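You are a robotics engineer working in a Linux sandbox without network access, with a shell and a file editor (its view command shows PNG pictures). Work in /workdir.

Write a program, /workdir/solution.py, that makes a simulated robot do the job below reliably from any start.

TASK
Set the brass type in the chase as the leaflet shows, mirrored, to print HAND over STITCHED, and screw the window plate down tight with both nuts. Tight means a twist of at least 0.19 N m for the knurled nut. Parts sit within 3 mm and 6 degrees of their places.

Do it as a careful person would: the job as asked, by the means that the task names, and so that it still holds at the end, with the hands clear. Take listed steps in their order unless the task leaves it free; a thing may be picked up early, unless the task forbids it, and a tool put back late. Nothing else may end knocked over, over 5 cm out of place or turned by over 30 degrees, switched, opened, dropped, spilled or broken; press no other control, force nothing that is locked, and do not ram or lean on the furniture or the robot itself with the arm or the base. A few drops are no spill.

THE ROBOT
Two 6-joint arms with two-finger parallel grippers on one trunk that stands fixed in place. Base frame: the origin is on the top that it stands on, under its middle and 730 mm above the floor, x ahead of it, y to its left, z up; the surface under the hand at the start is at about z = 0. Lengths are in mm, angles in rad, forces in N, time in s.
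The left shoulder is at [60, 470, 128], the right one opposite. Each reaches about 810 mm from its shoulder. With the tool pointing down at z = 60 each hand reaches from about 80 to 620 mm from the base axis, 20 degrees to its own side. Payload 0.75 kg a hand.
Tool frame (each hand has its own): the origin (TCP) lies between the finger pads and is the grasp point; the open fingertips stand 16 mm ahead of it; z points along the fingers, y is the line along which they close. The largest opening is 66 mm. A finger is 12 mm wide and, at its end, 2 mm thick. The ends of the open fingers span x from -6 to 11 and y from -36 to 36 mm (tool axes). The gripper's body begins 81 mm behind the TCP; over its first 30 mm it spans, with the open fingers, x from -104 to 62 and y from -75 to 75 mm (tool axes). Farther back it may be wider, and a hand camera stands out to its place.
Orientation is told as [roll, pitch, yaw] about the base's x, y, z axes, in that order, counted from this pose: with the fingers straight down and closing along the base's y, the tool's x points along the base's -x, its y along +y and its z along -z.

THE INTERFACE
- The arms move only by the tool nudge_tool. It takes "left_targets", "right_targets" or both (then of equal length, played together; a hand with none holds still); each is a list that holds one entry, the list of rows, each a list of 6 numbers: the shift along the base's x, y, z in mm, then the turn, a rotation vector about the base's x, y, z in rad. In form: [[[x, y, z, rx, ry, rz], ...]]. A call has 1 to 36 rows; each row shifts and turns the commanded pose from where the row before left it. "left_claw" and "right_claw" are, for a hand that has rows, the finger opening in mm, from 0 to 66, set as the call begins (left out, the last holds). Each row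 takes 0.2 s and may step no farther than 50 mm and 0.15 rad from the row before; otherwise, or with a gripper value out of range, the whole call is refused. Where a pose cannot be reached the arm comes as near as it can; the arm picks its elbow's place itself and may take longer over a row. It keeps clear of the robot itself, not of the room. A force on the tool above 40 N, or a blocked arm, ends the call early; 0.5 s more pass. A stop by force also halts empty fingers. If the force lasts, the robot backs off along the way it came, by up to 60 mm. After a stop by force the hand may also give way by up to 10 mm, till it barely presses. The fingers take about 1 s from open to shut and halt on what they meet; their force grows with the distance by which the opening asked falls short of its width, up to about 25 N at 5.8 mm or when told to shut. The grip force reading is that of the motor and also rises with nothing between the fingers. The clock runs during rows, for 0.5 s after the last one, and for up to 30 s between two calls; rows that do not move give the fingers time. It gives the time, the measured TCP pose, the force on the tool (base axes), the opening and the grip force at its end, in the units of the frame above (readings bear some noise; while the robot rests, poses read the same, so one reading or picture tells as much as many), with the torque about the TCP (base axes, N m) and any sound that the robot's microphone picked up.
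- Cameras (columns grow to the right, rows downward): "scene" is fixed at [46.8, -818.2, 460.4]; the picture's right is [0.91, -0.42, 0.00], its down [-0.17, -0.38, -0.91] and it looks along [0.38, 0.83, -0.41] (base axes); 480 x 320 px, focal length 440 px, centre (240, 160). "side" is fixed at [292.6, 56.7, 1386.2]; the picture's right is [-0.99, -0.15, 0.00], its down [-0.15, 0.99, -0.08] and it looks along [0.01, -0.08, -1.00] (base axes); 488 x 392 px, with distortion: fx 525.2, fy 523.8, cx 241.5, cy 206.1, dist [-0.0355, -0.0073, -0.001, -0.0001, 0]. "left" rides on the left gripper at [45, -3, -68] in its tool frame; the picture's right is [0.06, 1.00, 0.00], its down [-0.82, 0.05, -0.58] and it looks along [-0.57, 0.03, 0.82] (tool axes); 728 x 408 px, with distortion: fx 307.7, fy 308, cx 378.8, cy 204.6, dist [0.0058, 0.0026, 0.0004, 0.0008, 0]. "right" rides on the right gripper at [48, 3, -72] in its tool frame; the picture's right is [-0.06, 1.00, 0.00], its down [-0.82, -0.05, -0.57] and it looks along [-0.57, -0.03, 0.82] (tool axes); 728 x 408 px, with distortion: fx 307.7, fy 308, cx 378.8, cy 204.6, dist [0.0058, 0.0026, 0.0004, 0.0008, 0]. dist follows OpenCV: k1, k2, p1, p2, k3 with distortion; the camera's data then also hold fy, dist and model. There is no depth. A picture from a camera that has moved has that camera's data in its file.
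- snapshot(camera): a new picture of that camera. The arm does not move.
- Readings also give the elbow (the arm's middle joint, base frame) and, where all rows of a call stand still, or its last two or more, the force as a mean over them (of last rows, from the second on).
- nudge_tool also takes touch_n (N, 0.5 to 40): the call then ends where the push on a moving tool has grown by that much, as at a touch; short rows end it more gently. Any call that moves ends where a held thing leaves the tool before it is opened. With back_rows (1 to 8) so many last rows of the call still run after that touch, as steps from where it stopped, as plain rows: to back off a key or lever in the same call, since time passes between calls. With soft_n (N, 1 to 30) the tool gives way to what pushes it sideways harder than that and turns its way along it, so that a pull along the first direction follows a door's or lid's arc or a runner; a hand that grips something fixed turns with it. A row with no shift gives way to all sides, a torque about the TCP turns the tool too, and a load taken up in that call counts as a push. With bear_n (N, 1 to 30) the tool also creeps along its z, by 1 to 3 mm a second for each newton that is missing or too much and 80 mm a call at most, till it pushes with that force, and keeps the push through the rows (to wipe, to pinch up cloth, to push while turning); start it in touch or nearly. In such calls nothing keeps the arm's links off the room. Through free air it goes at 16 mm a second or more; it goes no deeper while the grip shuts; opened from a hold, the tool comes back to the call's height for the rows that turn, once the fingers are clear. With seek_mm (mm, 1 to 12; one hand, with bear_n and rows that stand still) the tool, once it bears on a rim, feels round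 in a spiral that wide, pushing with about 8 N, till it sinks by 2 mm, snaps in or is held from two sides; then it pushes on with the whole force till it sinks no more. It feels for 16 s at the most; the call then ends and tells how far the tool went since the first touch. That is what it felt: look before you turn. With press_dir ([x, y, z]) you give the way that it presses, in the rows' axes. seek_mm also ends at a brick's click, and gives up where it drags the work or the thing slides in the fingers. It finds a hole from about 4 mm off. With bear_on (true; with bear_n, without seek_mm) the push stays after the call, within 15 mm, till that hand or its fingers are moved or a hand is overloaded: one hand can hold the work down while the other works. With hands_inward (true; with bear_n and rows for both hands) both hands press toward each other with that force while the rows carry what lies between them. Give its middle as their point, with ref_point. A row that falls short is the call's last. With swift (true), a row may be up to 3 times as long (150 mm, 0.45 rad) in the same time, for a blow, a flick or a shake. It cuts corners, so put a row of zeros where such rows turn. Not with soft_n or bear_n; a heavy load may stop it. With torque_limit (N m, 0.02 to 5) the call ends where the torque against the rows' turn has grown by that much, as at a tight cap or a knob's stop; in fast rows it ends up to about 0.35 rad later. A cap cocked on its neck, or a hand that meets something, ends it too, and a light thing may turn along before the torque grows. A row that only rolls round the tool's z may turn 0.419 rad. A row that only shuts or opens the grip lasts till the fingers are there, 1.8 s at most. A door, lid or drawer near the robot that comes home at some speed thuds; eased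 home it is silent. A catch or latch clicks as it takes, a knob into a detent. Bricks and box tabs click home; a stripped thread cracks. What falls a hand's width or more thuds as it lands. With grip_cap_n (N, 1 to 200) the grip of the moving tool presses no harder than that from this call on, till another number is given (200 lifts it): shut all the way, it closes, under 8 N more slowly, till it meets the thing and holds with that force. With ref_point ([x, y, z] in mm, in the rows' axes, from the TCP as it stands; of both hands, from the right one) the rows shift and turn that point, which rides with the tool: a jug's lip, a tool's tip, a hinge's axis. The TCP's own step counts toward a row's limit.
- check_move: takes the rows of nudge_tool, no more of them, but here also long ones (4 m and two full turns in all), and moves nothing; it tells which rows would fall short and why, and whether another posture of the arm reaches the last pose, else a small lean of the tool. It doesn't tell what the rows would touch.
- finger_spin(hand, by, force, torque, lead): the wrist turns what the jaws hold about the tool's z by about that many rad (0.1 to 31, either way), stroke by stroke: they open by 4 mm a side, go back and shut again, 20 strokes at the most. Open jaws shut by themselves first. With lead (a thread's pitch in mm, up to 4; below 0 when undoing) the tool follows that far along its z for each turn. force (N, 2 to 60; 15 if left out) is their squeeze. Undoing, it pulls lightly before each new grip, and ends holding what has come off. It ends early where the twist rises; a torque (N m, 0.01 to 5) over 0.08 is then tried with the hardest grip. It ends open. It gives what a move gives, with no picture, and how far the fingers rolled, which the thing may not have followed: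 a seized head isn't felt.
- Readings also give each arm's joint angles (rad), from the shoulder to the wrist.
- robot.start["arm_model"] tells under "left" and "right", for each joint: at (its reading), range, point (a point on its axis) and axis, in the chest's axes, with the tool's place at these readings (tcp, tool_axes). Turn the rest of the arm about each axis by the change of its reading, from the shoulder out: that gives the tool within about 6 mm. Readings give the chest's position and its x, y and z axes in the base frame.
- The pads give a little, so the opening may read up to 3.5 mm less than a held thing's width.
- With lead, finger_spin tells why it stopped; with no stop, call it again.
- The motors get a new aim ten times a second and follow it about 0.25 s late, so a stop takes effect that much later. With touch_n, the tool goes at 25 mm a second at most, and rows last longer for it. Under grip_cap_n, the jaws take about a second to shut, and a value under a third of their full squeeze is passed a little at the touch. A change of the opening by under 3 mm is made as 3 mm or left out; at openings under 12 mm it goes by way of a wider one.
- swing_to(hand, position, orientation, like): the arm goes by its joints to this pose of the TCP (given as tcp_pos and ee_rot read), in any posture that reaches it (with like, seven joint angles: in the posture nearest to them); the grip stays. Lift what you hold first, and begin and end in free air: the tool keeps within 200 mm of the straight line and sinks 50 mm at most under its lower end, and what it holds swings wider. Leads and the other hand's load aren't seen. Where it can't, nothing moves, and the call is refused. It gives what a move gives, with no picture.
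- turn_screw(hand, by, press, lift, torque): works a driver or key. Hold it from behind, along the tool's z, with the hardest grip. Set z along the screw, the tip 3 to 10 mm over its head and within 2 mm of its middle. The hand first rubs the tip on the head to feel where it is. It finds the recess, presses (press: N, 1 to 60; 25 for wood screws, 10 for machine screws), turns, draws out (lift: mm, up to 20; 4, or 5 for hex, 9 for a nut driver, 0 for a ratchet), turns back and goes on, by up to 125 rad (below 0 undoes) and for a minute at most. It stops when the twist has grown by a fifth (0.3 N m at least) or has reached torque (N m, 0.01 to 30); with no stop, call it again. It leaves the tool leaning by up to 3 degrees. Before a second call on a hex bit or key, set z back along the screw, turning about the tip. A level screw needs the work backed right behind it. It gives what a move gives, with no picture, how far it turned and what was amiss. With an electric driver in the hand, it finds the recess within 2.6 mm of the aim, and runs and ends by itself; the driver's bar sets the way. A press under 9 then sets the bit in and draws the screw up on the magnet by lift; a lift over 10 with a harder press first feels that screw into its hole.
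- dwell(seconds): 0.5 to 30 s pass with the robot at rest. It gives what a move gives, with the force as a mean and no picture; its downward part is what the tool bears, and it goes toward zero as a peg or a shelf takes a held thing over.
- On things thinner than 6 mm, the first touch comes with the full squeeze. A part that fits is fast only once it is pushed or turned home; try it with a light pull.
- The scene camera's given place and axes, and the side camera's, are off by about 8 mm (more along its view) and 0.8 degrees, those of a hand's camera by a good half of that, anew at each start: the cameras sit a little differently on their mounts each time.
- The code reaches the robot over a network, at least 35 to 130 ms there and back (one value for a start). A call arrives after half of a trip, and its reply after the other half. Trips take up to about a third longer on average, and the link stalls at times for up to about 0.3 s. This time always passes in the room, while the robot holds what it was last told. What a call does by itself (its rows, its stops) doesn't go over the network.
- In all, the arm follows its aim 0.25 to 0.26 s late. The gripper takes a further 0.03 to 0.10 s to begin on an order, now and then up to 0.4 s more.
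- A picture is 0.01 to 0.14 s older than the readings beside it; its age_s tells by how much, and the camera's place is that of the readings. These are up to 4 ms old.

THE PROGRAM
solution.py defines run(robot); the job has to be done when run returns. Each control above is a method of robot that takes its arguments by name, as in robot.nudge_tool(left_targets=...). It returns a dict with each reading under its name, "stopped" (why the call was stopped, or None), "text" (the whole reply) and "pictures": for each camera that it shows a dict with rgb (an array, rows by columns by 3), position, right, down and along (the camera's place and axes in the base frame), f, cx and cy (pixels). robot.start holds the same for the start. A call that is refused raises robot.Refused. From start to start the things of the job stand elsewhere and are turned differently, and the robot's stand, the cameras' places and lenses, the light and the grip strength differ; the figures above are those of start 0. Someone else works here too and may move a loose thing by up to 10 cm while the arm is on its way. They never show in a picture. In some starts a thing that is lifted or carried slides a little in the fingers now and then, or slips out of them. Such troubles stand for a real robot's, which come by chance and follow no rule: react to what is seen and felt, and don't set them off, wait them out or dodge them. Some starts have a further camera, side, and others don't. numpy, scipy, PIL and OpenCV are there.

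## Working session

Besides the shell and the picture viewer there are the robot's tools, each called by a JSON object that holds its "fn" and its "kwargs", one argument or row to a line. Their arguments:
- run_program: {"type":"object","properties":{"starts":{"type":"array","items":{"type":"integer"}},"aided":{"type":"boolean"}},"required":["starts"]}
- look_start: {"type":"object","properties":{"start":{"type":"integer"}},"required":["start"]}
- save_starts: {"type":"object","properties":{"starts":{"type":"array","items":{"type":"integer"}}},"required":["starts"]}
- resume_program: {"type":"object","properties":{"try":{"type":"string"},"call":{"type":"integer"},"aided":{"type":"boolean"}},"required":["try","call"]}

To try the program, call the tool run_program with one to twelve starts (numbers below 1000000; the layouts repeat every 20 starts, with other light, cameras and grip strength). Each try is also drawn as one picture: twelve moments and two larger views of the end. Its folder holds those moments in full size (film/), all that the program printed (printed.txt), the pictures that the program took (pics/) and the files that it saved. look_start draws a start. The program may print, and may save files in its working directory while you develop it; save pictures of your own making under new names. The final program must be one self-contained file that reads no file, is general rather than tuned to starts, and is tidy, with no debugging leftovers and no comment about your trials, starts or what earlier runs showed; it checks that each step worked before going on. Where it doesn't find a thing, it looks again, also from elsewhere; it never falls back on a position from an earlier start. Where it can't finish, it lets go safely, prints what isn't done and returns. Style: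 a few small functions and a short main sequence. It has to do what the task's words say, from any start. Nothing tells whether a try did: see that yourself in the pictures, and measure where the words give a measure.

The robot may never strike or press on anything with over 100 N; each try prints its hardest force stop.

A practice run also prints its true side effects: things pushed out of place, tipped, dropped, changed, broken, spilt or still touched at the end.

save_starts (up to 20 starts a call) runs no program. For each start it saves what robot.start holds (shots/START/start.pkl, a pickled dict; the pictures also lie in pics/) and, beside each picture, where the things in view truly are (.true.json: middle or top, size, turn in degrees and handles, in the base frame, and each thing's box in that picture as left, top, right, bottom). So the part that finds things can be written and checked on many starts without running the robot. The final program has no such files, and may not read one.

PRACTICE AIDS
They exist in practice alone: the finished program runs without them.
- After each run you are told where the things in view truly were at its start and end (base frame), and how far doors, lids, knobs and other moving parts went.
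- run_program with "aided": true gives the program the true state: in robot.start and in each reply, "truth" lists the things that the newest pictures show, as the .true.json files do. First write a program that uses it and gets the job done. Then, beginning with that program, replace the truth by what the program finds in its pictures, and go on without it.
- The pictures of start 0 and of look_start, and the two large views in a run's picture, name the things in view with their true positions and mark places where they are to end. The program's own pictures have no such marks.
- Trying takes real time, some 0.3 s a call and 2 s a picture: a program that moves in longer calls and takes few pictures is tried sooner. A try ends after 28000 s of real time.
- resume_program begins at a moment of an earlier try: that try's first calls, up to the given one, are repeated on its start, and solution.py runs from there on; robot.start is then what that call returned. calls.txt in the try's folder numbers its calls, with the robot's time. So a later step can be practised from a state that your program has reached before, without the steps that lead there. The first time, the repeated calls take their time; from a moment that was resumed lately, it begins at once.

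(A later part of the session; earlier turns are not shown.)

{"fn": "run_program", "kwargs": {
  "starts": [40,41,42,43,44,45,46,47,48,49,50,51],
  "aided": false
}}

```text
start 40: the program ran to its end; ended at 1170 s after 1026 calls; force stops 0; side effects: none; picture: runs/044_start40/film.png
truly, at the start (base frame, mm): type chase middle [337.0, -60.0, 29.0], turned -91.0 degrees; letter a block middle [290.0, 284.0, 27.0], turned 79.0 degrees; letter c block middle [426.0, 287.0, 27.0], turned 152.0 degrees; letter d block middle [344.0, 149.0, 27.0], turned 27.0 degrees; letter d block middle [458.0, -35.0, 27.0], turned 97.0 degrees; letter e block middle [338.0, 267.0, 27.0], turned 74.0 degrees; letter h block middle [454.0, 221.0, 27.0], turned 38.0 degrees; letter h block middle [459.0, 134.0, 27.0], turned -179.0 degrees; letter i block middle [400.0, 153.0, 27.0], turned 56.0 degrees; letter n block middle [457.0, -105.0, 27.0], turned 82.0 degrees; letter s block middle [291.0, -241.0, 27.0], turned 60.0 degrees; letter t block middle [382.0, -406.0, 27.0], turned 31.0 degrees; letter t block middle [384.0, -344.0, 27.0], turned -80.0 degrees; blank spacing block middle [421.0, -116.0, 25.0], turned -124.0 degrees; blank spacing block middle [451.0, -243.0, 25.0], turned -134.0 degrees; lozenge block middle [427.0, -363.0, 27.0], turned -58.0 degrees
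truly, at the end (base frame, mm): type chase middle [338.0, -61.0, 29.0], turned -91.0 degrees; letter a block middle [356.0, -69.0, 37.0], turned -91.0 degrees; letter c block middle [320.0, -54.0, 37.0], turned -91.0 degrees; letter d block middle [320.0, -8.0, 37.0], turned -91.0 degrees; letter d block middle [356.0, -39.0, 37.0], turned -90.0 degrees; letter e block middle [320.0, -24.0, 37.0], turned -91.0 degrees; letter h block middle [320.0, -39.0, 37.0], turned 89.0 degrees; letter h block middle [356.0, -84.0, 37.0], turned 90.0 degrees; letter i block middle [320.0, -84.0, 37.0], turned 89.0 degrees; letter n block middle [356.0, -54.0, 37.0], turned -90.0 degrees; letter s block middle [319.0, -113.0, 37.0], turned -91.0 degrees; letter t block middle [320.0, -69.0, 37.0], turned -91.0 degrees; letter t block middle [319.0, -98.0, 37.0], turned -91.0 degrees; blank spacing block middle [355.0, -114.0, 35.0], turned 89.0 degrees; blank spacing block middle [356.0, -9.0, 35.0], turned 90.0 degrees; lozenge block middle [356.0, -24.0, 37.0], turned -91.0 degrees
The type is set and both nuts are tight.
END t=1170 calls 728 views 266 real 1863 cpu 106 mem 315

start 41: the program ran to its end; ended at 1119 s after 998 calls; force stops 0; side effects: none; picture: runs/044_start41/film.png
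truly, at the start (base frame, mm): type chase middle [300.0, -4.0, 29.0], turned -90.0 degrees; letter a block middle [414.0, 265.0, 27.0], turned 107.0 degrees; letter c block middle [242.0, 284.0, 27.0], turned -156.0 degrees; letter d block middle [374.0, -6.0, 27.0], turned 148.0 degrees; letter d block middle [258.0, 191.0, 27.0], turned 98.0 degrees; letter e block middle [413.0, 301.0, 27.0], turned 127.0 degrees; letter h block middle [294.0, 218.0, 27.0], turned 82.0 degrees; letter h block middle [376.0, -46.0, 27.0], turned -68.0 degrees; letter i block middle [294.0, 151.0, 27.0], turned 131.0 degrees; letter n block middle [422.0, -223.0, 27.0], turned -173.0 degrees; letter s block middle [428.0, -170.0, 27.0], turned -23.0 degrees; letter t block middle [293.0, -275.0, 27.0], turned -15.0 degrees; letter t block middle [365.0, -310.0, 27.0], turned -113.0 degrees; blank spacing block middle [350.0, -214.0, 25.0], turned 33.0 degrees; blank spacing block middle [372.0, -168.0, 25.0], turned 114.0 degrees; lozenge block middle [378.0, -269.0, 27.0], turned 139.0 degrees
truly, at the end (base frame, mm): type chase middle [300.0, -5.0, 29.0], turned -92.0 degrees; letter a block middle [317.0, -14.0, 37.0], turned -92.0 degrees; letter c block middle [282.0, 2.0, 37.0], turned -92.0 degrees; letter d block middle [318.0, 16.0, 37.0], turned -92.0 degrees; letter d block middle [283.0, 47.0, 37.0], turned -92.0 degrees; letter e block middle [283.0, 32.0, 37.0], turned -92.0 degrees; letter h block middle [282.0, 17.0, 37.0], turned 88.0 degrees; letter h block middle [317.0, -29.0, 37.0], turned 88.0 degrees; letter i block middle [281.0, -28.0, 37.0], turned 88.0 degrees; letter n block middle [318.0, 1.0, 37.0], turned -92.0 degrees; letter s block middle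 [280.0, -58.0, 37.0], turned -92.0 degrees; letter t block middle [281.0, -13.0, 37.0], turned -92.0 degrees; letter t block middle [280.0, -43.0, 37.0], turned -92.0 degrees; blank spacing block middle [316.0, -59.0, 35.0], turned -92.0 degrees; blank spacing block middle [319.0, 45.0, 35.0], turned -92.0 degrees; lozenge block middle [316.0, -44.0, 37.0], turned 88.0 degrees
The type is set and both nuts are tight.
END t=1119 calls 726 views 254 real 1891 cpu 104 mem 305

start 42: the program ran to its end; ended at 1228 s after 1110 calls; force stops 0; side effects: none; picture: runs/044_start42/film.png
truly, at the start (base frame, mm): type chase middle [250.0, 46.0, 29.0], turned -90.0 degrees; letter a block middle [239.0, 294.0, 27.0], turned 102.0 degrees; letter c block middle [346.0, 305.0, 27.0], turned 70.0 degrees; letter d block middle [350.0, 258.0, 27.0], turned -167.0 degrees; letter d block middle [192.0, 234.0, 27.0], turned 21.0 degrees; letter e block middle [203.0, 424.0, 7.0], turned -103.0 degrees; letter h block middle [187.0, 394.0, 27.0], turned -148.0 degrees; letter h block middle [379.0, 176.0, 27.0], turned 8.0 degrees; letter i block middle [317.0, 28.0, 27.0], turned 173.0 degrees; letter n block middle [327.0, -105.0, 27.0], turned 70.0 degrees; letter s block middle [376.0, -118.0, 27.0], turned -177.0 degrees; letter t block middle [316.0, -289.0, 27.0], turned 3.0 degrees; letter t block middle [332.0, -229.0, 27.0], turned 40.0 degrees; blank spacing block middle [189.0, -162.0, 25.0], turned -80.0 degrees; blank spacing block middle [348.0, 122.0, 25.0], turned 136.0 degrees; lozenge block middle [235.0, -188.0, 27.0], turned -123.0 degrees
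truly, at the end (base frame, mm): type chase middle [253.0, 46.0, 29.0], turned -91.0 degrees; letter a block middle [270.0, 38.0, 37.0], turned -91.0 degrees; letter c block middle [235.0, 54.0, 37.0], turned -91.0 degrees; letter d block middle [236.0, 98.0, 37.0], turned -91.0 degrees; letter d block middle [271.0, 68.0, 37.0], turned -91.0 degrees; letter e block middle [236.0, 83.0, 37.0], turned -91.0 degrees; letter h block middle [235.0, 68.0, 37.0], turned -91.0 degrees; letter h block middle [270.0, 23.0, 37.0], turned 89.0 degrees; letter i block middle [234.0, 24.0, 37.0], turned 89.0 degrees; letter n block middle [271.0, 53.0, 37.0], turned -91.0 degrees; letter s block middle [234.0, -6.0, 37.0], turned -91.0 degrees; letter t block middle [235.0, 39.0, 37.0], turned -91.0 degrees; letter t block middle [234.0, 9.0, 37.0], turned -91.0 degrees; blank spacing block middle [272.0, 97.0, 35.0], turned -91.0 degrees; blank spacing block middle [269.0, -7.0, 35.0], turned 89.0 degrees; lozenge block middle [270.0, 8.0, 37.0], turned 89.0 degrees
The type is set and both nuts are tight.
END t=1228 calls 734 views 264 real 1993 cpu 123 mem 327

start 43: the program ran to its end; ended at 1031 s after 845 calls; force stops 0; side effects: none; picture: runs/044_start43/film.png
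truly, at the start (base frame, mm): type chase middle [302.0, -2.0, 29.0], turned -90.0 degrees; letter a block middle [299.0, 296.0, 27.0], turned 116.0 degrees; letter c block middle [242.0, 278.0, 27.0], turned -12.0 degrees; letter d block middle [426.0, 1.0, 27.0], turned -55.0 degrees; letter d block middle [387.0, 212.0, 27.0], turned -133.0 degrees; letter e block middle [366.0, 253.0, 27.0], turned -3.0 degrees; letter h block middle [386.0, 319.0, 27.0], turned -171.0 degrees; letter h block middle [428.0, 80.0, 27.0], turned -45.0 degrees; letter i block middle [433.0, 123.0, 27.0], turned -24.0 degrees; letter n block middle [412.0, -208.0, 27.0], turned -90.0 degrees; letter s block middle [244.0, -184.0, 27.0], turned -154.0 degrees; letter t block middle [284.0, -278.0, 27.0], turned 159.0 degrees; letter t block middle [432.0, -313.0, 27.0], turned 18.0 degrees; blank spacing block middle [376.0, -15.0, 25.0], turned 118.0 degrees; blank spacing block middle [425.0, -124.0, 25.0], turned 63.0 degrees; lozenge block middle [383.0, -305.0, 27.0], turned -128.0 degrees
truly, at the end (base frame, mm): type chase middle [302.0, -4.0, 29.0], turned -91.0 degrees; letter a block middle [320.0, -12.0, 37.0], turned -91.0 degrees; letter c block middle [284.0, 3.0, 37.0], turned -91.0 degrees; letter d block middle [321.0, 18.0, 37.0], turned -91.0 degrees; letter d block middle [285.0, 49.0, 37.0], turned -91.0 degrees; letter e block middle [285.0, 33.0, 37.0], turned -91.0 degrees; letter h block middle [285.0, 18.0, 37.0], turned 89.0 degrees; letter h block middle [320.0, -27.0, 37.0], turned -91.0 degrees; letter i block middle [284.0, -26.0, 37.0], turned -91.0 degrees; letter n block middle [320.0, 3.0, 37.0], turned 89.0 degrees; letter s block middle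 [283.0, -56.0, 37.0], turned -91.0 degrees; letter t block middle [284.0, -41.0, 37.0], turned -91.0 degrees; letter t block middle [284.0, -12.0, 37.0], turned -91.0 degrees; blank spacing block middle [319.0, -57.0, 35.0], turned -91.0 degrees; blank spacing block middle [321.0, 48.0, 35.0], turned -91.0 degrees; lozenge block middle [321.0, 33.0, 37.0], turned 89.0 degrees
The type is set and both nuts are tight.
END t=1031 calls 602 views 229 real 1631 cpu 95 mem 349

start 44: the program ran to its end; ended at 1584 s after 1401 calls; force stops 2, the hardest at 59 N; side effects: none; picture: runs/044_start44/film.png
truly, at the start (base frame, mm): type chase middle [250.0, 46.0, 29.0], turned -90.0 degrees; letter a block middle [254.0, 375.0, 27.0], turned -90.0 degrees; letter c block middle [310.0, 282.0, 27.0], turned -136.0 degrees; letter d block middle [365.0, 225.0, 27.0], turned -54.0 degrees; letter d block middle [321.0, 139.0, 27.0], turned -101.0 degrees; letter e block middle [292.0, 424.0, 9.0], turned -169.0 degrees; letter h block middle [366.0, 277.0, 27.0], turned 24.0 degrees; letter h block middle [187.0, 259.0, 27.0], turned 123.0 degrees; letter i block middle [339.0, 76.0, 27.0], turned -172.0 degrees; letter n block middle [330.0, -146.0, 27.0], turned 17.0 degrees; letter s block middle [314.0, -33.0, 27.0], turned 74.0 degrees; letter t block middle [384.0, -213.0, 27.0], turned -138.0 degrees; letter t block middle [363.0, -296.0, 27.0], turned -47.0 degrees; blank spacing block middle [378.0, -7.0, 25.0], turned 22.0 degrees; blank spacing block middle [210.0, -112.0, 25.0], turned 71.0 degrees; lozenge block middle [282.0, -274.0, 27.0], turned 1.0 degrees
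truly, at the end (base frame, mm): type chase middle [250.0, 44.0, 29.0], turned -91.0 degrees; letter a block middle [268.0, 35.0, 37.0], turned -91.0 degrees; letter c block middle [233.0, 51.0, 37.0], turned -91.0 degrees; letter d block middle [269.0, 65.0, 37.0], turned -91.0 degrees; letter d block middle [233.0, 97.0, 37.0], turned -91.0 degrees; letter e block middle [233.0, 81.0, 37.0], turned -91.0 degrees; letter h block middle [233.0, 66.0, 37.0], turned -91.0 degrees; letter h block middle [268.0, 20.0, 37.0], turned 89.0 degrees; letter i block middle [232.0, 21.0, 37.0], turned 89.0 degrees; letter n block middle [268.0, 50.0, 37.0], turned -91.0 degrees; letter s block middle [231.0, -9.0, 37.0], turned -91.0 degrees; letter t block middle [232.0, 36.0, 37.0], turned -91.0 degrees; letter t block middle [232.0, 6.0, 37.0], turned -91.0 degrees; blank spacing block middle [267.0, -9.0, 35.0], turned -91.0 degrees; blank spacing block middle [269.0, 96.0, 35.0], turned 89.0 degrees; lozenge block middle [269.0, 80.0, 37.0], turned -91.0 degrees
The type is set and both nuts are tight.
END t=1584 calls 975 views 359 real 2626 cpu 154 mem 552

start 45: the program ran to its end; ended at 1420 s after 1328 calls; force stops 0; side effects: none; picture: runs/044_start45/film.png
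truly, at the start (base frame, mm): type chase middle [250.0, 46.0, 29.0], turned -90.0 degrees; letter a block middle [320.0, 343.0, 27.0], turned 20.0 degrees; letter c block middle [276.0, 272.0, 27.0], turned -116.0 degrees; letter d block middle [313.0, 52.0, 27.0], turned 144.0 degrees; letter d block middle [210.0, 245.0, 27.0], turned 139.0 degrees; letter e block middle [270.0, 341.0, 27.0], turned 36.0 degrees; letter h block middle [289.0, 424.0, 9.0], turned -139.0 degrees; letter h block middle [320.0, 264.0, 27.0], turned -68.0 degrees; letter i block middle [343.0, 231.0, 27.0], turned 85.0 degrees; letter n block middle [372.0, 7.0, 27.0], turned 159.0 degrees; letter s block middle [285.0, -171.0, 27.0], turned -90.0 degrees; letter t block middle [287.0, -273.0, 27.0], turned 140.0 degrees; letter t block middle [247.0, -263.0, 27.0], turned -114.0 degrees; blank spacing block middle [317.0, -99.0, 25.0], turned -167.0 degrees; blank spacing block middle [350.0, -142.0, 25.0], turned 65.0 degrees; lozenge block middle [168.0, -326.0, 7.0], turned -106.0 degrees
truly, at the end (base frame, mm): type chase middle [253.0, 43.0, 29.0], turned -92.0 degrees; letter a block middle [270.0, 35.0, 37.0], turned -92.0 degrees; letter c block middle [235.0, 50.0, 37.0], turned -92.0 degrees; letter d block middle [271.0, 65.0, 37.0], turned -92.0 degrees; letter d block middle [237.0, 95.0, 37.0], turned -92.0 degrees; letter e block middle [236.0, 80.0, 37.0], turned -92.0 degrees; letter h block middle [236.0, 65.0, 37.0], turned -92.0 degrees; letter h block middle [270.0, 20.0, 37.0], turned -92.0 degrees; letter i block middle [234.0, 20.0, 37.0], turned 88.0 degrees; letter n block middle [271.0, 50.0, 37.0], turned 88.0 degrees; letter s block middle [233.0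, -9.0, 37.0], turned -92.0 degrees; letter t block middle [234.0, 35.0, 37.0], turned -92.0 degrees; letter t block middle [233.0, 6.0, 37.0], turned -92.0 degrees; blank spacing block middle [273.0, 94.0, 35.0], turned -93.0 degrees; blank spacing block middle [268.0, -10.0, 35.0], turned -92.0 degrees; lozenge block middle [272.0, 79.0, 37.0], turned -93.0 degrees
The type is set and both nuts are tight.
END t=1420 calls 906 views 332 real 2314 cpu 150 mem 329

start 46: the program ran to its end; ended at 885 s after 813 calls; force stops 0; side effects: none; picture: runs/044_start46/film.png
truly, at the start (base frame, mm): type chase middle [250.0, 46.0, 29.0], turned -90.0 degrees; letter a block middle [302.0, 390.0, 27.0], turned -23.0 degrees; letter c block middle [219.0, 291.0, 27.0], turned 129.0 degrees; letter d block middle [326.0, 190.0, 27.0], turned 12.0 degrees; letter d block middle [353.0, 79.0, 27.0], turned 91.0 degrees; letter e block middle [208.0, 332.0, 27.0], turned -62.0 degrees; letter h block middle [345.0, 286.0, 27.0], turned 69.0 degrees; letter h block middle [376.0, 35.0, 27.0], turned 135.0 degrees; letter i block middle [259.0, 212.0, 27.0], turned 44.0 degrees; letter n block middle [372.0, -159.0, 27.0], turned 109.0 degrees; letter s block middle [377.0, 115.0, 27.0], turned 135.0 degrees; letter t block middle [357.0, -231.0, 27.0], turned -123.0 degrees; letter t block middle [347.0, -316.0, 12.0], turned -86.0 degrees; blank spacing block middle [377.0, -2.0, 25.0], turned -10.0 degrees; blank spacing block middle [330.0, 118.0, 25.0], turned -133.0 degrees; lozenge block middle [268.0, -182.0, 27.0], turned 63.0 degrees
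truly, at the end (base frame, mm): type chase middle [252.0, 45.0, 29.0], turned -91.0 degrees; letter a block middle [270.0, 37.0, 37.0], turned -91.0 degrees; letter c block middle [234.0, 52.0, 37.0], turned -91.0 degrees; letter d block middle [234.0, 98.0, 37.0], turned -91.0 degrees; letter d block middle [270.0, 67.0, 37.0], turned -91.0 degrees; letter e block middle [234.0, 82.0, 37.0], turned -91.0 degrees; letter h block middle [270.0, 22.0, 37.0], turned 89.0 degrees; letter h block middle [234.0, 67.0, 37.0], turned 89.0 degrees; letter i block middle [234.0, 23.0, 37.0], turned 89.0 degrees; letter n block middle [270.0, 52.0, 37.0], turned -91.0 degrees; letter s block middle [233.0, -7.0, 37.0], turned -91.0 degrees; letter t block middle [233.0, 8.0, 37.0], turned -91.0 degrees; letter t block middle [234.0, 37.0, 37.0], turned -91.0 degrees; blank spacing block middle [269.0, -8.0, 35.0], turned -91.0 degrees; blank spacing block middle [270.0, 97.0, 35.0], turned -91.0 degrees; lozenge block middle [269.0, 7.0, 37.0], turned -91.0 degrees
The type is set and both nuts are tight.
END t=885 calls 589 views 206 real 1548 cpu 89 mem 353

start 47: the program ran to its end; ended at 1492 s after 1324 calls; force stops 1, the hardest at 40 N; side effects: none; picture: runs/044_start47/film.png
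truly, at the start (base frame, mm): type chase middle [250.0, 46.0, 29.0], turned -90.0 degrees; letter a block middle [337.0, 268.0, 27.0], turned -32.0 degrees; letter c block middle [337.0, 336.0, 27.0], turned -133.0 degrees; letter d block middle [318.0, 164.0, 27.0], turned -122.0 degrees; letter d block middle [310.0, 210.0, 27.0], turned 37.0 degrees; letter e block middle [359.0, 375.0, 27.0], turned 169.0 degrees; letter h block middle [183.0, 423.0, 7.0], turned 79.0 degrees; letter h block middle [219.0, 223.0, 27.0], turned -139.0 degrees; letter i block middle [368.0, 230.0, 27.0], turned 9.0 degrees; letter n block middle [376.0, -86.0, 27.0], turned 107.0 degrees; letter s block middle [358.0, -151.0, 27.0], turned 124.0 degrees; letter t block middle [385.0, -226.0, 27.0], turned 28.0 degrees; letter t block middle [199.0, -248.0, 27.0], turned 165.0 degrees; blank spacing block middle [366.0, -29.0, 25.0], turned -20.0 degrees; blank spacing block middle [220.0, -127.0, 25.0], turned 170.0 degrees; lozenge block middle [329.0, -332.0, 9.0], turned -68.0 degrees
truly, at the end (base frame, mm): type chase middle [248.0, 49.0, 29.0], turned -91.0 degrees; letter a block middle [265.0, 42.0, 37.0], turned -91.0 degrees; letter c block middle [230.0, 57.0, 37.0], turned -91.0 degrees; letter d block middle [230.0, 102.0, 37.0], turned -91.0 degrees; letter d block middle [266.0, 72.0, 37.0], turned -91.0 degrees; letter e block middle [230.0, 87.0, 37.0], turned -91.0 degrees; letter h block middle [230.0, 72.0, 37.0], turned 89.0 degrees; letter h block middle [265.0, 27.0, 37.0], turned -91.0 degrees; letter i block middle [229.0, 27.0, 37.0], turned -91.0 degrees; letter n block middle [265.0, 57.0, 37.0], turned -91.0 degrees; letter s block middle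 [229.0, -3.0, 37.0], turned -91.0 degrees; letter t block middle [229.0, 42.0, 37.0], turned -91.0 degrees; letter t block middle [229.0, 12.0, 37.0], turned -91.0 degrees; blank spacing block middle [265.0, -4.0, 35.0], turned 89.0 degrees; blank spacing block middle [266.0, 102.0, 35.0], turned 89.0 degrees; lozenge block middle [266.0, 87.0, 37.0], turned -91.0 degrees
The type is set and both nuts are tight.
END t=1492 calls 918 views 333 real 2353 cpu 146 mem 313

start 48: the program ran to its end; ended at 1194 s after 1019 calls; force stops 0; side effects: none; picture: runs/044_start48/film.png
truly, at the start (base frame, mm): type chase middle [243.0, 41.0, 29.0], turned -87.0 degrees; letter a block middle [234.0, 376.0, 27.0], turned -169.0 degrees; letter c block middle [317.0, 304.0, 27.0], turned -95.0 degrees; letter d block middle [345.0, 84.0, 27.0], turned 81.0 degrees; letter d block middle [375.0, 7.0, 27.0], turned 107.0 degrees; letter e block middle [303.0, 345.0, 27.0], turned -157.0 degrees; letter h block middle [226.0, 298.0, 27.0], turned 40.0 degrees; letter h block middle [317.0, 245.0, 27.0], turned -45.0 degrees; letter i block middle [339.0, -89.0, 27.0], turned 174.0 degrees; letter n block middle [368.0, -135.0, 27.0], turned 109.0 degrees; letter s block middle [364.0, -32.0, 27.0], turned 47.0 degrees; letter t block middle [384.0, -200.0, 27.0], turned 5.0 degrees; letter t block middle [377.0, -264.0, 27.0], turned -156.0 degrees; blank spacing block middle [309.0, -18.0, 25.0], turned -96.0 degrees; blank spacing block middle [199.0, -102.0, 25.0], turned 101.0 degrees; lozenge block middle [226.0, -223.0, 27.0], turned -87.0 degrees
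truly, at the end (base frame, mm): type chase middle [244.0, 61.0, 29.0], turned -87.0 degrees; letter a block middle [262.0, 53.0, 37.0], turned -87.0 degrees; letter c block middle [226.0, 66.0, 37.0], turned -87.0 degrees; letter d block middle [223.0, 111.0, 37.0], turned -87.0 degrees; letter d block middle [260.0, 83.0, 37.0], turned -87.0 degrees; letter e block middle [224.0, 96.0, 37.0], turned -87.0 degrees; letter h block middle [263.0, 38.0, 37.0], turned -87.0 degrees; letter h block middle [225.0, 81.0, 37.0], turned -87.0 degrees; letter i block middle [227.0, 37.0, 37.0], turned 93.0 degrees; letter n block middle [261.0, 68.0, 37.0], turned 93.0 degrees; letter s block middle [229.0, 7.0, 37.0], turned -87.0 degrees; letter t block middle [228.0, 22.0, 37.0], turned -87.0 degrees; letter t block middle [227.0, 51.0, 37.0], turned -87.0 degrees; blank spacing block middle [265.0, 9.0, 35.0], turned -87.0 degrees; blank spacing block middle [259.0, 113.0, 35.0], turned -87.0 degrees; lozenge block middle [260.0, 98.0, 37.0], turned -87.0 degrees
The type is set and both nuts are tight.
END t=1194 calls 727 views 274 real 1978 cpu 114 mem 358

start 49: the program ran to its end; ended at 940 s after 790 calls; force stops 0; side effects: none; picture: runs/044_start49/film.png
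truly, at the start (base frame, mm): type chase middle [250.0, 46.0, 29.0], turned -90.0 degrees; letter a block middle [326.0, 298.0, 27.0], turned 27.0 degrees; letter c block middle [348.0, 364.0, 27.0], turned -117.0 degrees; letter d block middle [351.0, 98.0, 27.0], turned 53.0 degrees; letter d block middle [313.0, 115.0, 27.0], turned -77.0 degrees; letter e block middle [282.0, 284.0, 27.0], turned -10.0 degrees; letter h block middle [252.0, 280.0, 27.0], turned -10.0 degrees; letter h block middle [350.0, 207.0, 27.0], turned 49.0 degrees; letter i block middle [376.0, 30.0, 27.0], turned -154.0 degrees; letter n block middle [233.0, -98.0, 27.0], turned -54.0 degrees; letter s block middle [185.0, -99.0, 27.0], turned 126.0 degrees; letter t block middle [381.0, -182.0, 27.0], turned 21.0 degrees; letter t block middle [223.0, -207.0, 27.0], turned -69.0 degrees; blank spacing block middle [339.0, -74.0, 25.0], turned 3.0 degrees; blank spacing block middle [187.0, -163.0, 25.0], turned -11.0 degrees; lozenge block middle [284.0, -303.0, 27.0], turned 114.0 degrees
truly, at the end (base frame, mm): type chase middle [248.0, 46.0, 29.0], turned -91.0 degrees; letter a block middle [266.0, 37.0, 37.0], turned -91.0 degrees; letter c block middle [230.0, 53.0, 37.0], turned -91.0 degrees; letter d block middle [267.0, 67.0, 37.0], turned -91.0 degrees; letter d block middle [231.0, 99.0, 37.0], turned -91.0 degrees; letter e block middle [231.0, 83.0, 37.0], turned -91.0 degrees; letter h block middle [231.0, 68.0, 37.0], turned -91.0 degrees; letter h block middle [266.0, 23.0, 37.0], turned 89.0 degrees; letter i block middle [230.0, 23.0, 37.0], turned 89.0 degrees; letter n block middle [266.0, 52.0, 37.0], turned -91.0 degrees; letter s block middle [229.0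, -7.0, 37.0], turned -91.0 degrees; letter t block middle [229.0, 8.0, 37.0], turned -91.0 degrees; letter t block middle [230.0, 38.0, 37.0], turned -91.0 degrees; blank spacing block middle [265.0, -7.0, 35.0], turned -91.0 degrees; blank spacing block middle [267.0, 97.0, 35.0], turned 89.0 degrees; lozenge block middle [267.0, 82.0, 37.0], turned -91.0 degrees
The type is set and both nuts are tight.
END t=940 calls 556 views 220 real 1540 cpu 97 mem 313

start 50: the program ran to its end; ended at 1140 s after 922 calls; force stops 0; side effects: none; picture: runs/044_start50/film.png
truly, at the start (base frame, mm): type chase middle [250.0, 46.0, 29.0], turned -90.0 degrees; letter a block middle [240.0, 358.0, 27.0], turned -169.0 degrees; letter c block middle [313.0, 367.0, 27.0], turned 93.0 degrees; letter d block middle [349.0, 122.0, 27.0], turned 71.0 degrees; letter d block middle [355.0, -77.0, 27.0], turned 103.0 degrees; letter e block middle [326.0, 281.0, 27.0], turned 11.0 degrees; letter h block middle [365.0, 296.0, 27.0], turned -42.0 degrees; letter h block middle [347.0, 215.0, 27.0], turned 157.0 degrees; letter i block middle [316.0, 84.0, 27.0], turned 128.0 degrees; letter n block middle [231.0, -104.0, 27.0], turned -81.0 degrees; letter s block middle [378.0, -118.0, 27.0], turned 103.0 degrees; letter t block middle [361.0, -279.0, 27.0], turned 14.0 degrees; letter t block middle [341.0, -235.0, 27.0], turned -62.0 degrees; blank spacing block middle [310.0, -91.0, 25.0], turned -164.0 degrees; blank spacing block middle [361.0, -24.0, 25.0], turned -150.0 degrees; lozenge block middle [377.0, -189.0, 27.0], turned 54.0 degrees
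truly, at the end (base frame, mm): type chase middle [250.0, 41.0, 29.0], turned -90.0 degrees; letter a block middle [268.0, 33.0, 37.0], turned -91.0 degrees; letter c block middle [232.0, 49.0, 37.0], turned -90.0 degrees; letter d block middle [233.0, 93.0, 37.0], turned -90.0 degrees; letter d block middle [268.0, 63.0, 37.0], turned -90.0 degrees; letter e block middle [232.0, 78.0, 37.0], turned -90.0 degrees; letter h block middle [232.0, 64.0, 37.0], turned -90.0 degrees; letter h block middle [268.0, 18.0, 37.0], turned 89.0 degrees; letter i block middle [232.0, 19.0, 37.0], turned 90.0 degrees; letter n block middle [268.0, 48.0, 37.0], turned -90.0 degrees; letter s block middle [232.0, -11.0, 37.0], turned -90.0 degrees; letter t block middle [232.0, 34.0, 37.0], turned -90.0 degrees; letter t block middle [232.0, 4.0, 37.0], turned -90.0 degrees; blank spacing block middle [267.0, -11.0, 35.0], turned 90.0 degrees; blank spacing block middle [268.0, 93.0, 35.0], turned -91.0 degrees; lozenge block middle [268.0, 4.0, 37.0], turned -90.0 degrees
The type is set and both nuts are tight.
END t=1140 calls 648 views 260 real 1888 cpu 125 mem 309

start 51: the program ran to its end; ended at 1209 s after 1065 calls; force stops 0; side effects: none; picture: runs/044_start51/film.png
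truly, at the start (base frame, mm): type chase middle [250.0, -4.0, 29.0], turned -90.0 degrees; letter a block middle [343.0, 315.0, 27.0], turned -96.0 degrees; letter c block middle [186.0, 313.0, 27.0], turned 134.0 degrees; letter d block middle [360.0, 204.0, 27.0], turned -102.0 degrees; letter d block middle [382.0, 84.0, 27.0], turned 159.0 degrees; letter e block middle [333.0, 377.0, 9.0], turned -9.0 degrees; letter h block middle [331.0, 271.0, 27.0], turned 95.0 degrees; letter h block middle [219.0, 179.0, 27.0], turned -134.0 degrees; letter i block middle [349.0, 124.0, 27.0], turned 123.0 degrees; letter n block middle [368.0, -222.0, 27.0], turned -87.0 degrees; letter s block middle [317.0, -38.0, 27.0], turned 25.0 degrees; letter t block middle [378.0, -288.0, 27.0], turned 37.0 degrees; letter t block middle [325.0, -343.0, 27.0], turned 42.0 degrees; blank spacing block middle [191.0, -214.0, 25.0], turned -137.0 degrees; blank spacing block middle [328.0, -195.0, 25.0], turned -63.0 degrees; lozenge block middle [209.0, -343.0, 27.0], turned 102.0 degrees
truly, at the end (base frame, mm): type chase middle [249.0, -7.0, 29.0], turned -91.0 degrees; letter a block middle [267.0, -15.0, 37.0], turned -91.0 degrees; letter c block middle [231.0, 1.0, 37.0], turned -91.0 degrees; letter d block middle [232.0, 45.0, 37.0], turned -91.0 degrees; letter d block middle [267.0, 15.0, 37.0], turned -91.0 degrees; letter e block middle [232.0, 30.0, 37.0], turned -91.0 degrees; letter h block middle [231.0, 15.0, 37.0], turned 89.0 degrees; letter h block middle [267.0, -30.0, 37.0], turned -91.0 degrees; letter i block middle [231.0, -29.0, 37.0], turned 89.0 degrees; letter n block middle [267.0, 0.0, 37.0], turned -91.0 degrees; letter s block middle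 [230.0, -59.0, 37.0], turned -91.0 degrees; letter t block middle [231.0, -14.0, 37.0], turned -91.0 degrees; letter t block middle [230.0, -44.0, 37.0], turned -91.0 degrees; blank spacing block middle [266.0, -60.0, 35.0], turned 89.0 degrees; blank spacing block middle [268.0, 45.0, 35.0], turned 89.0 degrees; lozenge block middle [266.0, -45.0, 37.0], turned -91.0 degrees
The type is set and both nuts are tight.
END t=1209 calls 750 views 269 real 1952 cpu 121 mem 347
```

```bash
cd /workdir; cp -r src src_044; ls runs/044_start40 runs/044_start40/film; cat runs/044_start40/printed.txt | tail -20; for s in 40 41 42 43 44 45 46 47 48 49 50 51; do echo "start $s: troubles $(grep -c TROUBLE runs/044_start$s/trace.txt) sounds $(grep -c SOUND runs/044_start$s/trace.txt)"; grep -E "TROUBLE|SOUND" runs/044_start$s/trace.txt | cut -c1-170; done
```

```text
runs/044_start40:
calls.txt
film
film.png
log.pkl
pics
printed.txt
reads.pkl
solution.py
states.pkl
trace.txt

runs/044_start40/film:
00_0s.png
01_34s.png
02_93s.png
03_136s.png
04_198s.png
05_287s.png
06_394s.png
07_540s.png
08_741s.png
09_869s.png
10_1023s.png
11_1170s.png
The type is set and both nuts are tight.
END t=1170 calls 728 views 266 real 1863 cpu 106 mem 315
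start 40: troubles 4 sounds 0
   TROUBLE something lies in the way
   TROUBLE something lies in the way
   TROUBLE the T block is not where it was
   TROUBLE None
start 41: troubles 3 sounds 0
   TROUBLE stopped in row 5 (right hand): the held thing left the tool; the commanded pose is now the measured one
   TROUBLE stopped in row 4 (right hand): the held thing left the tool; the commanded pose is now the measured one
   TROUBLE None
start 42: troubles 3 sounds 0
   TROUBLE the block is not where it was
   TROUBLE the open fingers have met something
   TROUBLE None
start 43: troubles 1 sounds 0
   TROUBLE None
start 44: troubles 4 sounds 0
   TROUBLE stopped in row 2 (left hand): the force on the tool passed its limit at 59 N (the readings are from after the stop); the commanded pose is now the measured one
   TROUBLE stopped in row 2 (left hand): the force on the tool passed its limit at 49 N (the readings are from after the stop); the commanded pose is now the measured one
   TROUBLE stopped in row 5 (left hand): the held thing left the tool; the commanded pose is now the measured one
   TROUBLE None
start 45: troubles 4 sounds 0
   TROUBLE the T block is not where it was
   TROUBLE the nut is not where it was
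   TROUBLE the hand does not get to the nut
   TROUBLE None
start 46: troubles 1 sounds 0
   TROUBLE None
start 47: troubles 5 sounds 0
   TROUBLE the hand does not get to the blank
   TROUBLE stopped in row 2 (left hand): the force on the tool passed its limit at 40 N (the readings are from after the stop); the commanded pose is now the measured one
   TROUBLE stopped in row 5 (left hand): the held thing left the tool; the commanded pose is now the measured one
   TROUBLE the fingers shut on nothing
   TROUBLE None
start 48: troubles 4 sounds 0
   TROUBLE the nut has slipped from the fingers
   TROUBLE the nut has slipped from the fingers
   TROUBLE the chase is not where it was
   TROUBLE None
start 49: troubles 1 sounds 0
   TROUBLE None
start 50: troubles 2 sounds 0
   TROUBLE the chase is not where it was
   TROUBLE None
start 51: troubles 1 sounds 0
   TROUBLE None
```

View /workdir/runs/044_start44/film.png

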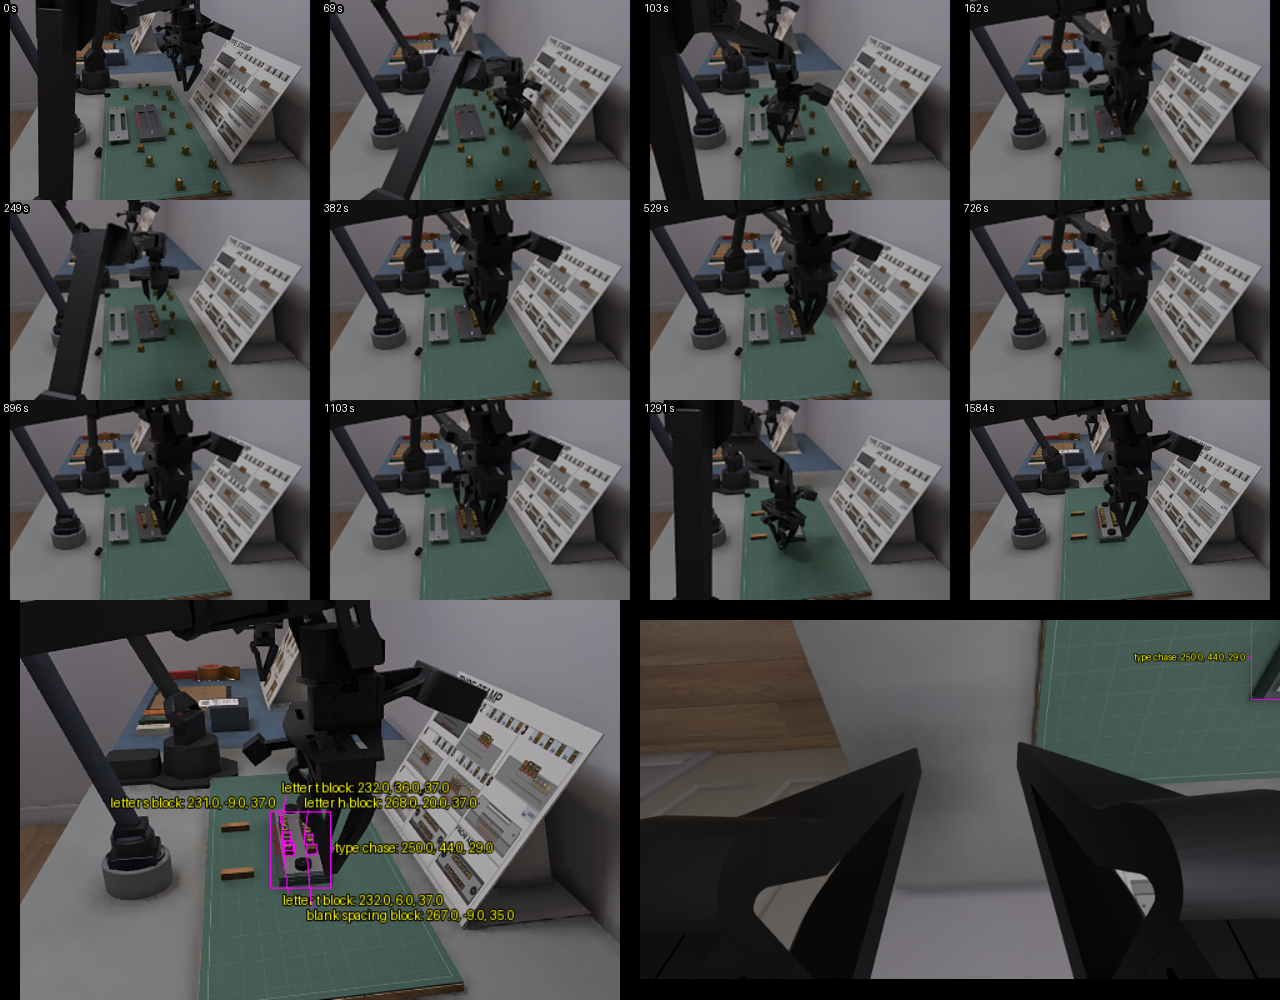

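```bash
cd /workdir && cat src/k_clamp.py; for s in 40 41 42 43 44 45 46 47 48 49 50 51; do echo "start $s"; grep -E "== nut|TIGHTEN|NUT v" runs/044_start$s/trace.txt | awk '/== nut/{if(l)print l; if(n)print n; l="";n=""} /TIGHTEN/{l=$0} /NUT v/{n=$0} END{print l; print n}' | cut -c1-150; done
```

```text
def set_plate(bench, seat):
    """Hook the far window over its row, then rock the plate level so that the near row and the studs pass too."""
    arm, slant = bench.arm, (0.17, 0.015)
    approach(bench, seat, (0, 0, 45))
    for firm in (3, 5, 4):
        hover(bench, seat, (-2.5, 2.5, 24, *slant), (1.5, 1.5, 4))
        arm.go(over(bench, seat, -2.5, 2.5, 17.5, *slant), pace=4)
        steps = [(-2.5, 2.5, 13.5, *slant), (-2.5, -1 - firm, 11.5, *slant), (1 + firm, -firm, 10.5, *slant),
                 (0, firm, 9.5, 0.17), (0, firm, 8.5, 0.06), (0, -firm, 7.5, 0.06), (0, -firm, 6), (0, firm, 5), (0, 0, 1)]
        for _ in range(3):
            arm.push(*[over(bench, seat, *step) for step in steps], pace=3)
            watch_chase(bench, 2)
            z = offset(bench, seat, arm.held.thing.pose)[2]
            tips = apply(inv(bench.chase) @ arm.pose, finger_points(arm.opening, [0]))[:, 2].min()
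            if z < 6 or z < 12 and tips < 1.5:  # it slides down the rest of the way
                let_go(arm, 66)
                return True
            steps = [(firm * np.cos(a), firm * np.sin(a), z - 4, 0, 0, 0.012 * np.sin(2.5 * a)) for a in np.arange(13)]
            steps.append((0, 0, z - 7))
        arm.go(shift(z=12) @ arm.pose, pace=6)
    return False


WOUND, UNWOUND = -2.9, 2.95  # the last joint at the ends of a stroke
ON_TIP, NEARLY_DOWN = 6.3, 2.1  # a nut's heights over its seat
WIDE = 37  # the opening round a nut


def across(bench, seat):
    """The nut's seat, turned so that a hand over it looks across the chase with most of a stroke before it."""
    seats = [seat @ turn(Z * side * PI / 2) for side in (-1, 1)]
    return max(seats, key=lambda seat: wrap(bench.arm.winding(bench.chase @ seat) + 0.25))


def start_nut(bench, seat):
    """Press the nut lightly on its stud, and slide it about till the stud's tip takes it."""
    arm, aim = bench.arm, np.zeros(2)
    seat = across(bench, seat) @ turn(-Z * heading(arm.held.hold))
    approach(bench, seat, (0, 0, 45))
    hover(bench, seat, (0, 0, 11.5), (1.2, 1.2, 2.5))
    arm.go(over(bench, seat, 0, 0, 8), pace=2)
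    for _ in range(6):
        arm.push(over(bench, seat, *aim, 5), pace=1.5)
        watch_chase(bench, 2)
        off = offset(bench, seat, arm.held.thing.pose)
        if norm(off[:2]) < 0.9 and off[2] < ON_TIP + 1.2:
            arm.relax()
            arm.grip(WIDE)
            arm.held, bench.strokes, bench.twists = None, 0, []
            return True
        aim = 0.6 * aim - off[:2] - 0.5 * unit(off[:2])
    arm.go(shift(z=12) @ arm.pose, pace=6)
    return False


def round_nut(bench, seat, height):
    """The hand's pose round the nut. For the hardest grip the nut lies deeper in the pads, or it would slip out."""
    return bench.chase @ seat @ shift(2.2 * (height < NEARLY_DOWN), 0, 14.9 + 0.35 * height)


def surround_nut(bench, seat, height):
    """Bring the open fingers round the nut on its stud, clear of the plate; the nut's height over its seat."""
    arm = bench.arm
    roll_open(arm, arm.winding(bench.chase @ seat))
    for tries in range(10):
        view = watch_chase(bench, 8, [(MOUNTED[NUT], bench.chase @ seat @ shift(z=height))])
        pose, share, _ = max((fit(view, MOUNTED[NUT], bench.chase @ seat @ shift(z=z), [1, 1, 2, .02, .02, .0002],
                                  [(CHASES[bench.count], bench.chase)], (8, 4, 2, 2)) for z in (height, 1)),
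                             key=lambda result: result[1])
        height = offset(bench, seat, pose)[2] if share > 0.6 else height
        hand = round_nut(bench, seat, height)
        off = abs(between(np.eye(4), inv(hand) @ arm.pose))
        if (off < (1.4 + 0.15 * tries, 2.5, 1.3 + 0.2 * max(height, 0), .035, .035, .2)).all():
            arm.relax(hand)
            return height
        if off[1] > 4.5 and off[2] > 4 + height or off[1] > 9:
            arm.go(arm.pose @ shift(z=max(0, 20 - off[2])), hand @ shift(z=20), pace=12)
        else:
            arm.go(hand, pace=8)
            arm.settle(hand, 1.3)
    raise Trouble("the fingers do not get round the nut")


def roll_open(arm, angle):
    if arm.roll(angle - arm.winding(), torque_limit=0.12):
        raise Trouble("the open fingers have met something")


def grip_nut(bench, seat, height, force):
    bench.arm.take_up_sag(round_nut(bench, seat, height))
    bench.arm.grip(0, grip_cap_n=force)
    bench.strokes += 1
    if bench.arm.opening < 15:
        bench.on_stud = False
        bench.things.append(Thing(NUT, bench.chase @ seat))
        raise Trouble("the nut is not on its stud")


def tight(twists):
    """Whether the highest twists read are well over 0.19 N m, with up to 0.06 N m of them being the wrist's friction."""
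    borne = sorted(twist for twist in twists if twist > 0.15)
    return len(borne) > 2 and np.mean(borne[-3:]) > max(0.255, 0.29 - 0.001 * len(borne))


def tighten(arm, twists):
    """One stroke in short steps, noting the twists, till the nut is tight or the fingers begin to slip on it."""
    step, peak = 0.06, 0
    while arm.winding() > WOUND + 0.3 and arm.opening > 21 and not tight(twists):
        arm.roll(-step)
        twists.append(arm.reply[arm.hand + "_moment"][2])
        step, peak = 0.3 if twists[-1] < 0.1 else 0.06, max(peak, twists[-1])
        if peak > max(0.2, twists[-1] + 0.09):
            break
    arm.relax()


def screw_down(bench, seat):
    """Run the nut down with a light grip, stroke by stroke, and tighten it with the hardest; whether it is tight."""
    arm, seat, height = bench.arm, across(bench, seat), ON_TIP
    if norm(offset(bench, seat, arm.pose)[:3]) > 35:
        arm.travel(bench.chase @ seat @ shift(z=HOVER), WIDE)
        watch_chase(bench, 33)
    while not tight(bench.twists):
        height = surround_nut(bench, seat, height)
        if height < ON_TIP - 3 - 1.2 * bench.strokes:  # it takes the thread with one face only, else it slides down
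            bench.things.append(turned_over(Thing(NUT, bench.chase @ seat @ shift(z=height), 1)))
            bench.on_stud = False
            break
        if bench.strokes > 25:
            raise Unfinished("the nut does not get tight")
        if height < NEARLY_DOWN:
            grip_nut(bench, seat, height, FULL)
            tighten(arm, bench.twists)
        else:
            roll_open(arm, UNWOUND)
            grip_nut(bench, seat, height, 8)
            arm.roll(WOUND - UNWOUND, torque_limit=0.1)
            height -= 0.9
        if arm.opening < 19:
            raise Trouble("the nut has slipped from the fingers")
        arm.grip(WIDE, grip_cap_n=FULL)
    arm.go(arm.pose @ shift(z=18), arm.pose @ shift(z=HOVER), pace=14)
    return tight(bench.twists)
start 40
     TIGHTEN 0.30 True op 23.8 -1.01:0.00 -1.31:0.11 -1.37:0.16 -1.43:0.18 -1.49:0.21 -1.54:0.25 -1.60:0.32 -1.66:0.33
   NUT v239 h 1.3 -> 1.2 fit [-0.8  0.4  1.2 -0.3  0.9  0. ] q 0.80/105 hand [ 2.9 -0.1 16.4  0.1 -0.1 -0.2]
     TIGHTEN 0.33 True op 24.1 0.88:0.12 0.83:0.20 0.77:0.22 0.71:0.22 0.65:0.36 0.60:0.41
   NUT v265 h 1.2 -> 0.6 fit [-0.6 -0.2  0.6  0.1  0.1  0. ] q 0.86/120 hand [ 2.7  0.1 12.1  0.3  0.2  0.1]
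start 41
     TIGHTEN 0.32 True op 24.6 -0.30:0.01 -0.60:0.03 -0.90:-0.01 -1.20:0.04 -1.50:0.07 -1.79:0.30 -1.85:0.35 -1.91:0.30
   NUT v222 h 1.6 -> 1.7 fit [-0.8  0.3  1.7  0.1  0.5  0. ] q 0.78/104 hand [ 2.4 -1.2 15.9 -0.2  0.2 -0. ]
     TIGHTEN 0.27 True op 24.3 0.98:0.11 0.92:0.08 0.64:0.30
   NUT v253 h 0.3 -> 0.2 fit [-0.5  0.5  0.3  0.   0.3  0. ] q 0.87/118 hand [ 2.4 -0.3 14.6 -0.1 -0.2  0.2]
start 42
     TIGHTEN 0.38 True op 23.8 0.79:-0.02 0.50:0.05 0.19:0.02 -0.11:0.01 -0.40:0.08 -0.68:0.32 -0.75:0.38 -0.80:0.45
   NUT v230 h 1.4 -> 1.0 fit [ 0.3  0.1  0.9 -0.2  0.8  0. ] q 0.85/117 hand [ 2.7  0.2 14.3  0.1  0.2  0.1]
     TIGHTEN 0.31 True op 24.2 -0.58:0.03 -0.88:0.04 -1.17:0.13 -1.24:0.10 -1.29:0.16 -1.36:0.26 -1.42:0.28 -1.46:0.38
   NUT v263 h 1.2 -> 0.4 fit [-0.6  0.4  0.5 -0.  -0.3 -0. ] q 0.89/119 hand [ 1.   0.2 14.7 -0.1 -0.3 -0.2]
start 43
     TIGHTEN 0.30 True op 23.9 -0.34:0.03 -0.63:0.05 -0.94:0.02 -1.24:0.07 -1.53:0.20 -1.59:0.30 -1.64:0.27 -1.70:0.33
   NUT v199 h 1.8 -> 1.5 fit [-0.8  0.2  1.5 -0.1  1.1  0. ] q 0.78/106 hand [ 3.5  1.6 14.3  0.4 -0.1  0.1]
     TIGHTEN 0.32 True op 23.9 0.84:0.05 0.56:0.22 0.50:0.31 0.45:0.42
   NUT v228 h 1.6 -> 0.9 fit [-0.5 -0.3  0.9  0.6  0.1  0. ] q 0.87/119 hand [ 1.6  0.1 14.8 -0.2 -0.1 -0.3]
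start 44
     TIGHTEN 0.32 True op 24.0 -0.43:0.02 -0.72:0.02 -1.02:0.09 -1.31:0.15 -1.38:0.23 -1.43:0.27 -1.49:0.31 -1.55:0.39
   NUT v340 h 1.6 -> 1.7 fit [-0.6  0.3  1.6  0.2  0.8 -0. ] q 0.81/108 hand [ 1.8 -1.4 16.9 -0.3 -0.1 -0.4]
     TIGHTEN 0.34 True op 23.8 1.00:0.02 0.71:0.02 0.41:0.15 0.34:0.06 0.06:0.25 -0.00:0.25 -0.05:0.33 -0.11:0.43
   NUT v358 h 1.9 -> 1.2 fit [-0.6 -0.4  1.2  0.4  0.2 -0. ] q 0.90/120 hand [ 1.7  0.6 16.5 -0.2  0.1 -0.1]
start 45
     TIGHTEN 0.30 True op 24.7 -0.99:0.06 -1.29:0.04 -1.59:0.07 -1.89:0.04 -2.19:0.09 -2.48:0.26 -2.54:0.32 -2.60:0.33
   NUT v256 h 1.9 -> 1.2 fit [-0.5  0.8  1.2 -0.1  0.6  0. ] q 0.77/102 hand [ 3.   0.3 14.8  0.1  0.1  0.1]
     TIGHTEN 0.32 True op 24.0 1.01:0.14 0.94:0.10 0.89:0.12 0.83:0.14 0.78:0.26 0.73:0.39
   NUT v331 h 0.3 -> -0.0 fit [-0.3  0.3  0.   0.1 -0.  -0. ] q 0.89/123 hand [ 3.1 -1.5 16.5 -0.2 -0.1 -0.3]
start 46
     TIGHTEN 0.29 True op 24.4 1.95:0.07 1.67:0.30
   NUT v185 h 0.7 -> 0.7 fit [-0.6  0.3  0.7  0.2  1.   0. ] q 0.80/109 hand [ 2.8 -0.8 15.4 -0.2  0.2  0.3]
     TIGHTEN 0.29 True op 24.4 0.40:-0.03 0.10:0.01 -0.20:0.04 -0.51:0.01 -0.80:0.09 -1.09:0.26 -1.15:0.33 -1.21:0.29
   NUT v205 h 1.4 -> 0.4 fit [-0.3  0.1  0.4  0.   0.9 -0. ] q 0.87/126 hand [ 3.8 -1.4 16.1 -0.2 -0.4  0.2]
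start 47
     TIGHTEN 0.29 True op 24.0 1.34:0.04 1.05:0.13 0.98:0.14 0.93:0.18 0.87:0.21 0.81:0.23 0.76:0.32 0.70:0.32
   NUT v257 h 1.4 -> 0.5 fit [-0.4  0.5  0.5 -0.3  0.5  0. ] q 0.86/114 hand [ 2.5 -0.3 16.2 -0.1  0.5 -0.2]
     TIGHTEN 0.28 True op 24.8 0.99:0.28
   NUT v332 h 1.9 -> 1.9 fit [-1.  -0.2  1.9  0.2  0.3  0. ] q 0.89/126 hand [ 2.  -1.  16.2 -0.1 -0.  -0.3]
start 48
     TIGHTEN 0.31 True op 24.4 0.25:0.02 -0.05:0.02 -0.35:0.07 -0.65:0.09 -0.94:0.20 -1.00:0.26 -1.06:0.33 -1.11:0.33
   NUT v249 h 2.0 -> 0.8 fit [ 0.4  0.1  0.8 -0.2  1.  -0. ] q 0.83/112 hand [ 1.9 -0.4 15.1 -0.1  0.3 -0.2]
     TIGHTEN 0.35 True op 24.0 1.00:0.13 0.94:0.04 0.66:0.47
   NUT v273 h 0.5 -> 0.3 fit [-0.5  0.2  0.3 -0.1 -0.   0. ] q 0.88/121 hand [ 2.5 -1.1 15.8 -0.3 -0.1  0.1]
start 49
     TIGHTEN 0.33 True op 24.4 -1.72:0.07 -2.01:0.13 -2.08:0.17 -2.14:0.19 -2.20:0.23 -2.26:0.29 -2.31:0.32 -2.37:0.39
   NUT v199 h 1.9 -> 1.9 fit [-0.8  0.2  1.9  0.2  0.7  0. ] q 0.81/108 hand [ 2.7 -1.2 15.7  0.   0.1 -0. ]
     TIGHTEN 0.35 True op 24.4 0.96:0.16 0.90:0.23 0.85:0.30 0.79:0.32 0.74:0.42
   NUT v219 h 1.9 -> 1.3 fit [-0.5 -0.3  1.3  1.   0.2 -0. ] q 0.90/127 hand [ 2.7 -0.6 15.  -0.1 -0.   0.2]
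start 50
     TIGHTEN 0.31 True op 24.0 1.90:0.32 1.84:0.36
   NUT v241 h 2.0 -> 1.3 fit [-0.9  0.3  1.3 -0.1  0.6  0. ] q 0.82/118 hand [ 1.   0.5 16.2  0.   0.1 -0.1]
     TIGHTEN 0.30 True op 24.8 1.07:0.08 0.77:0.02 0.48:0.18 0.41:0.18 0.36:0.28 0.31:0.34 0.25:0.28
   NUT v259 h 1.7 -> 1.1 fit [-1.   0.1  1.1 -0.2 -0.1 -0. ] q 0.89/126 hand [ 2.4 -0.3 15.3 -0.2 -0.2  0.3]
start 51
     TIGHTEN 0.29 True op 24.1 1.95:0.11 1.91:0.34
   NUT v239 h 1.0 -> 0.5 fit [-0.5  0.3  0.5 -0.1  0.8 -0. ] q 0.84/112 hand [ 1.5 -0.9 15.1 -0.3  0.1 -0.5]
     TIGHTEN 0.32 True op 24.1 0.52:0.03 0.21:0.03 -0.09:0.04 -0.38:0.18 -0.44:0.24 -0.50:0.26 -0.56:0.31 -0.61:0.39
   NUT v268 h 0.9 -> 0.3 fit [-0.1  0.5  0.3 -0.4  0.4  0. ] q 0.90/121 hand [ 2.8 -0.1 15.4 -0.   0.1  0.2]
```

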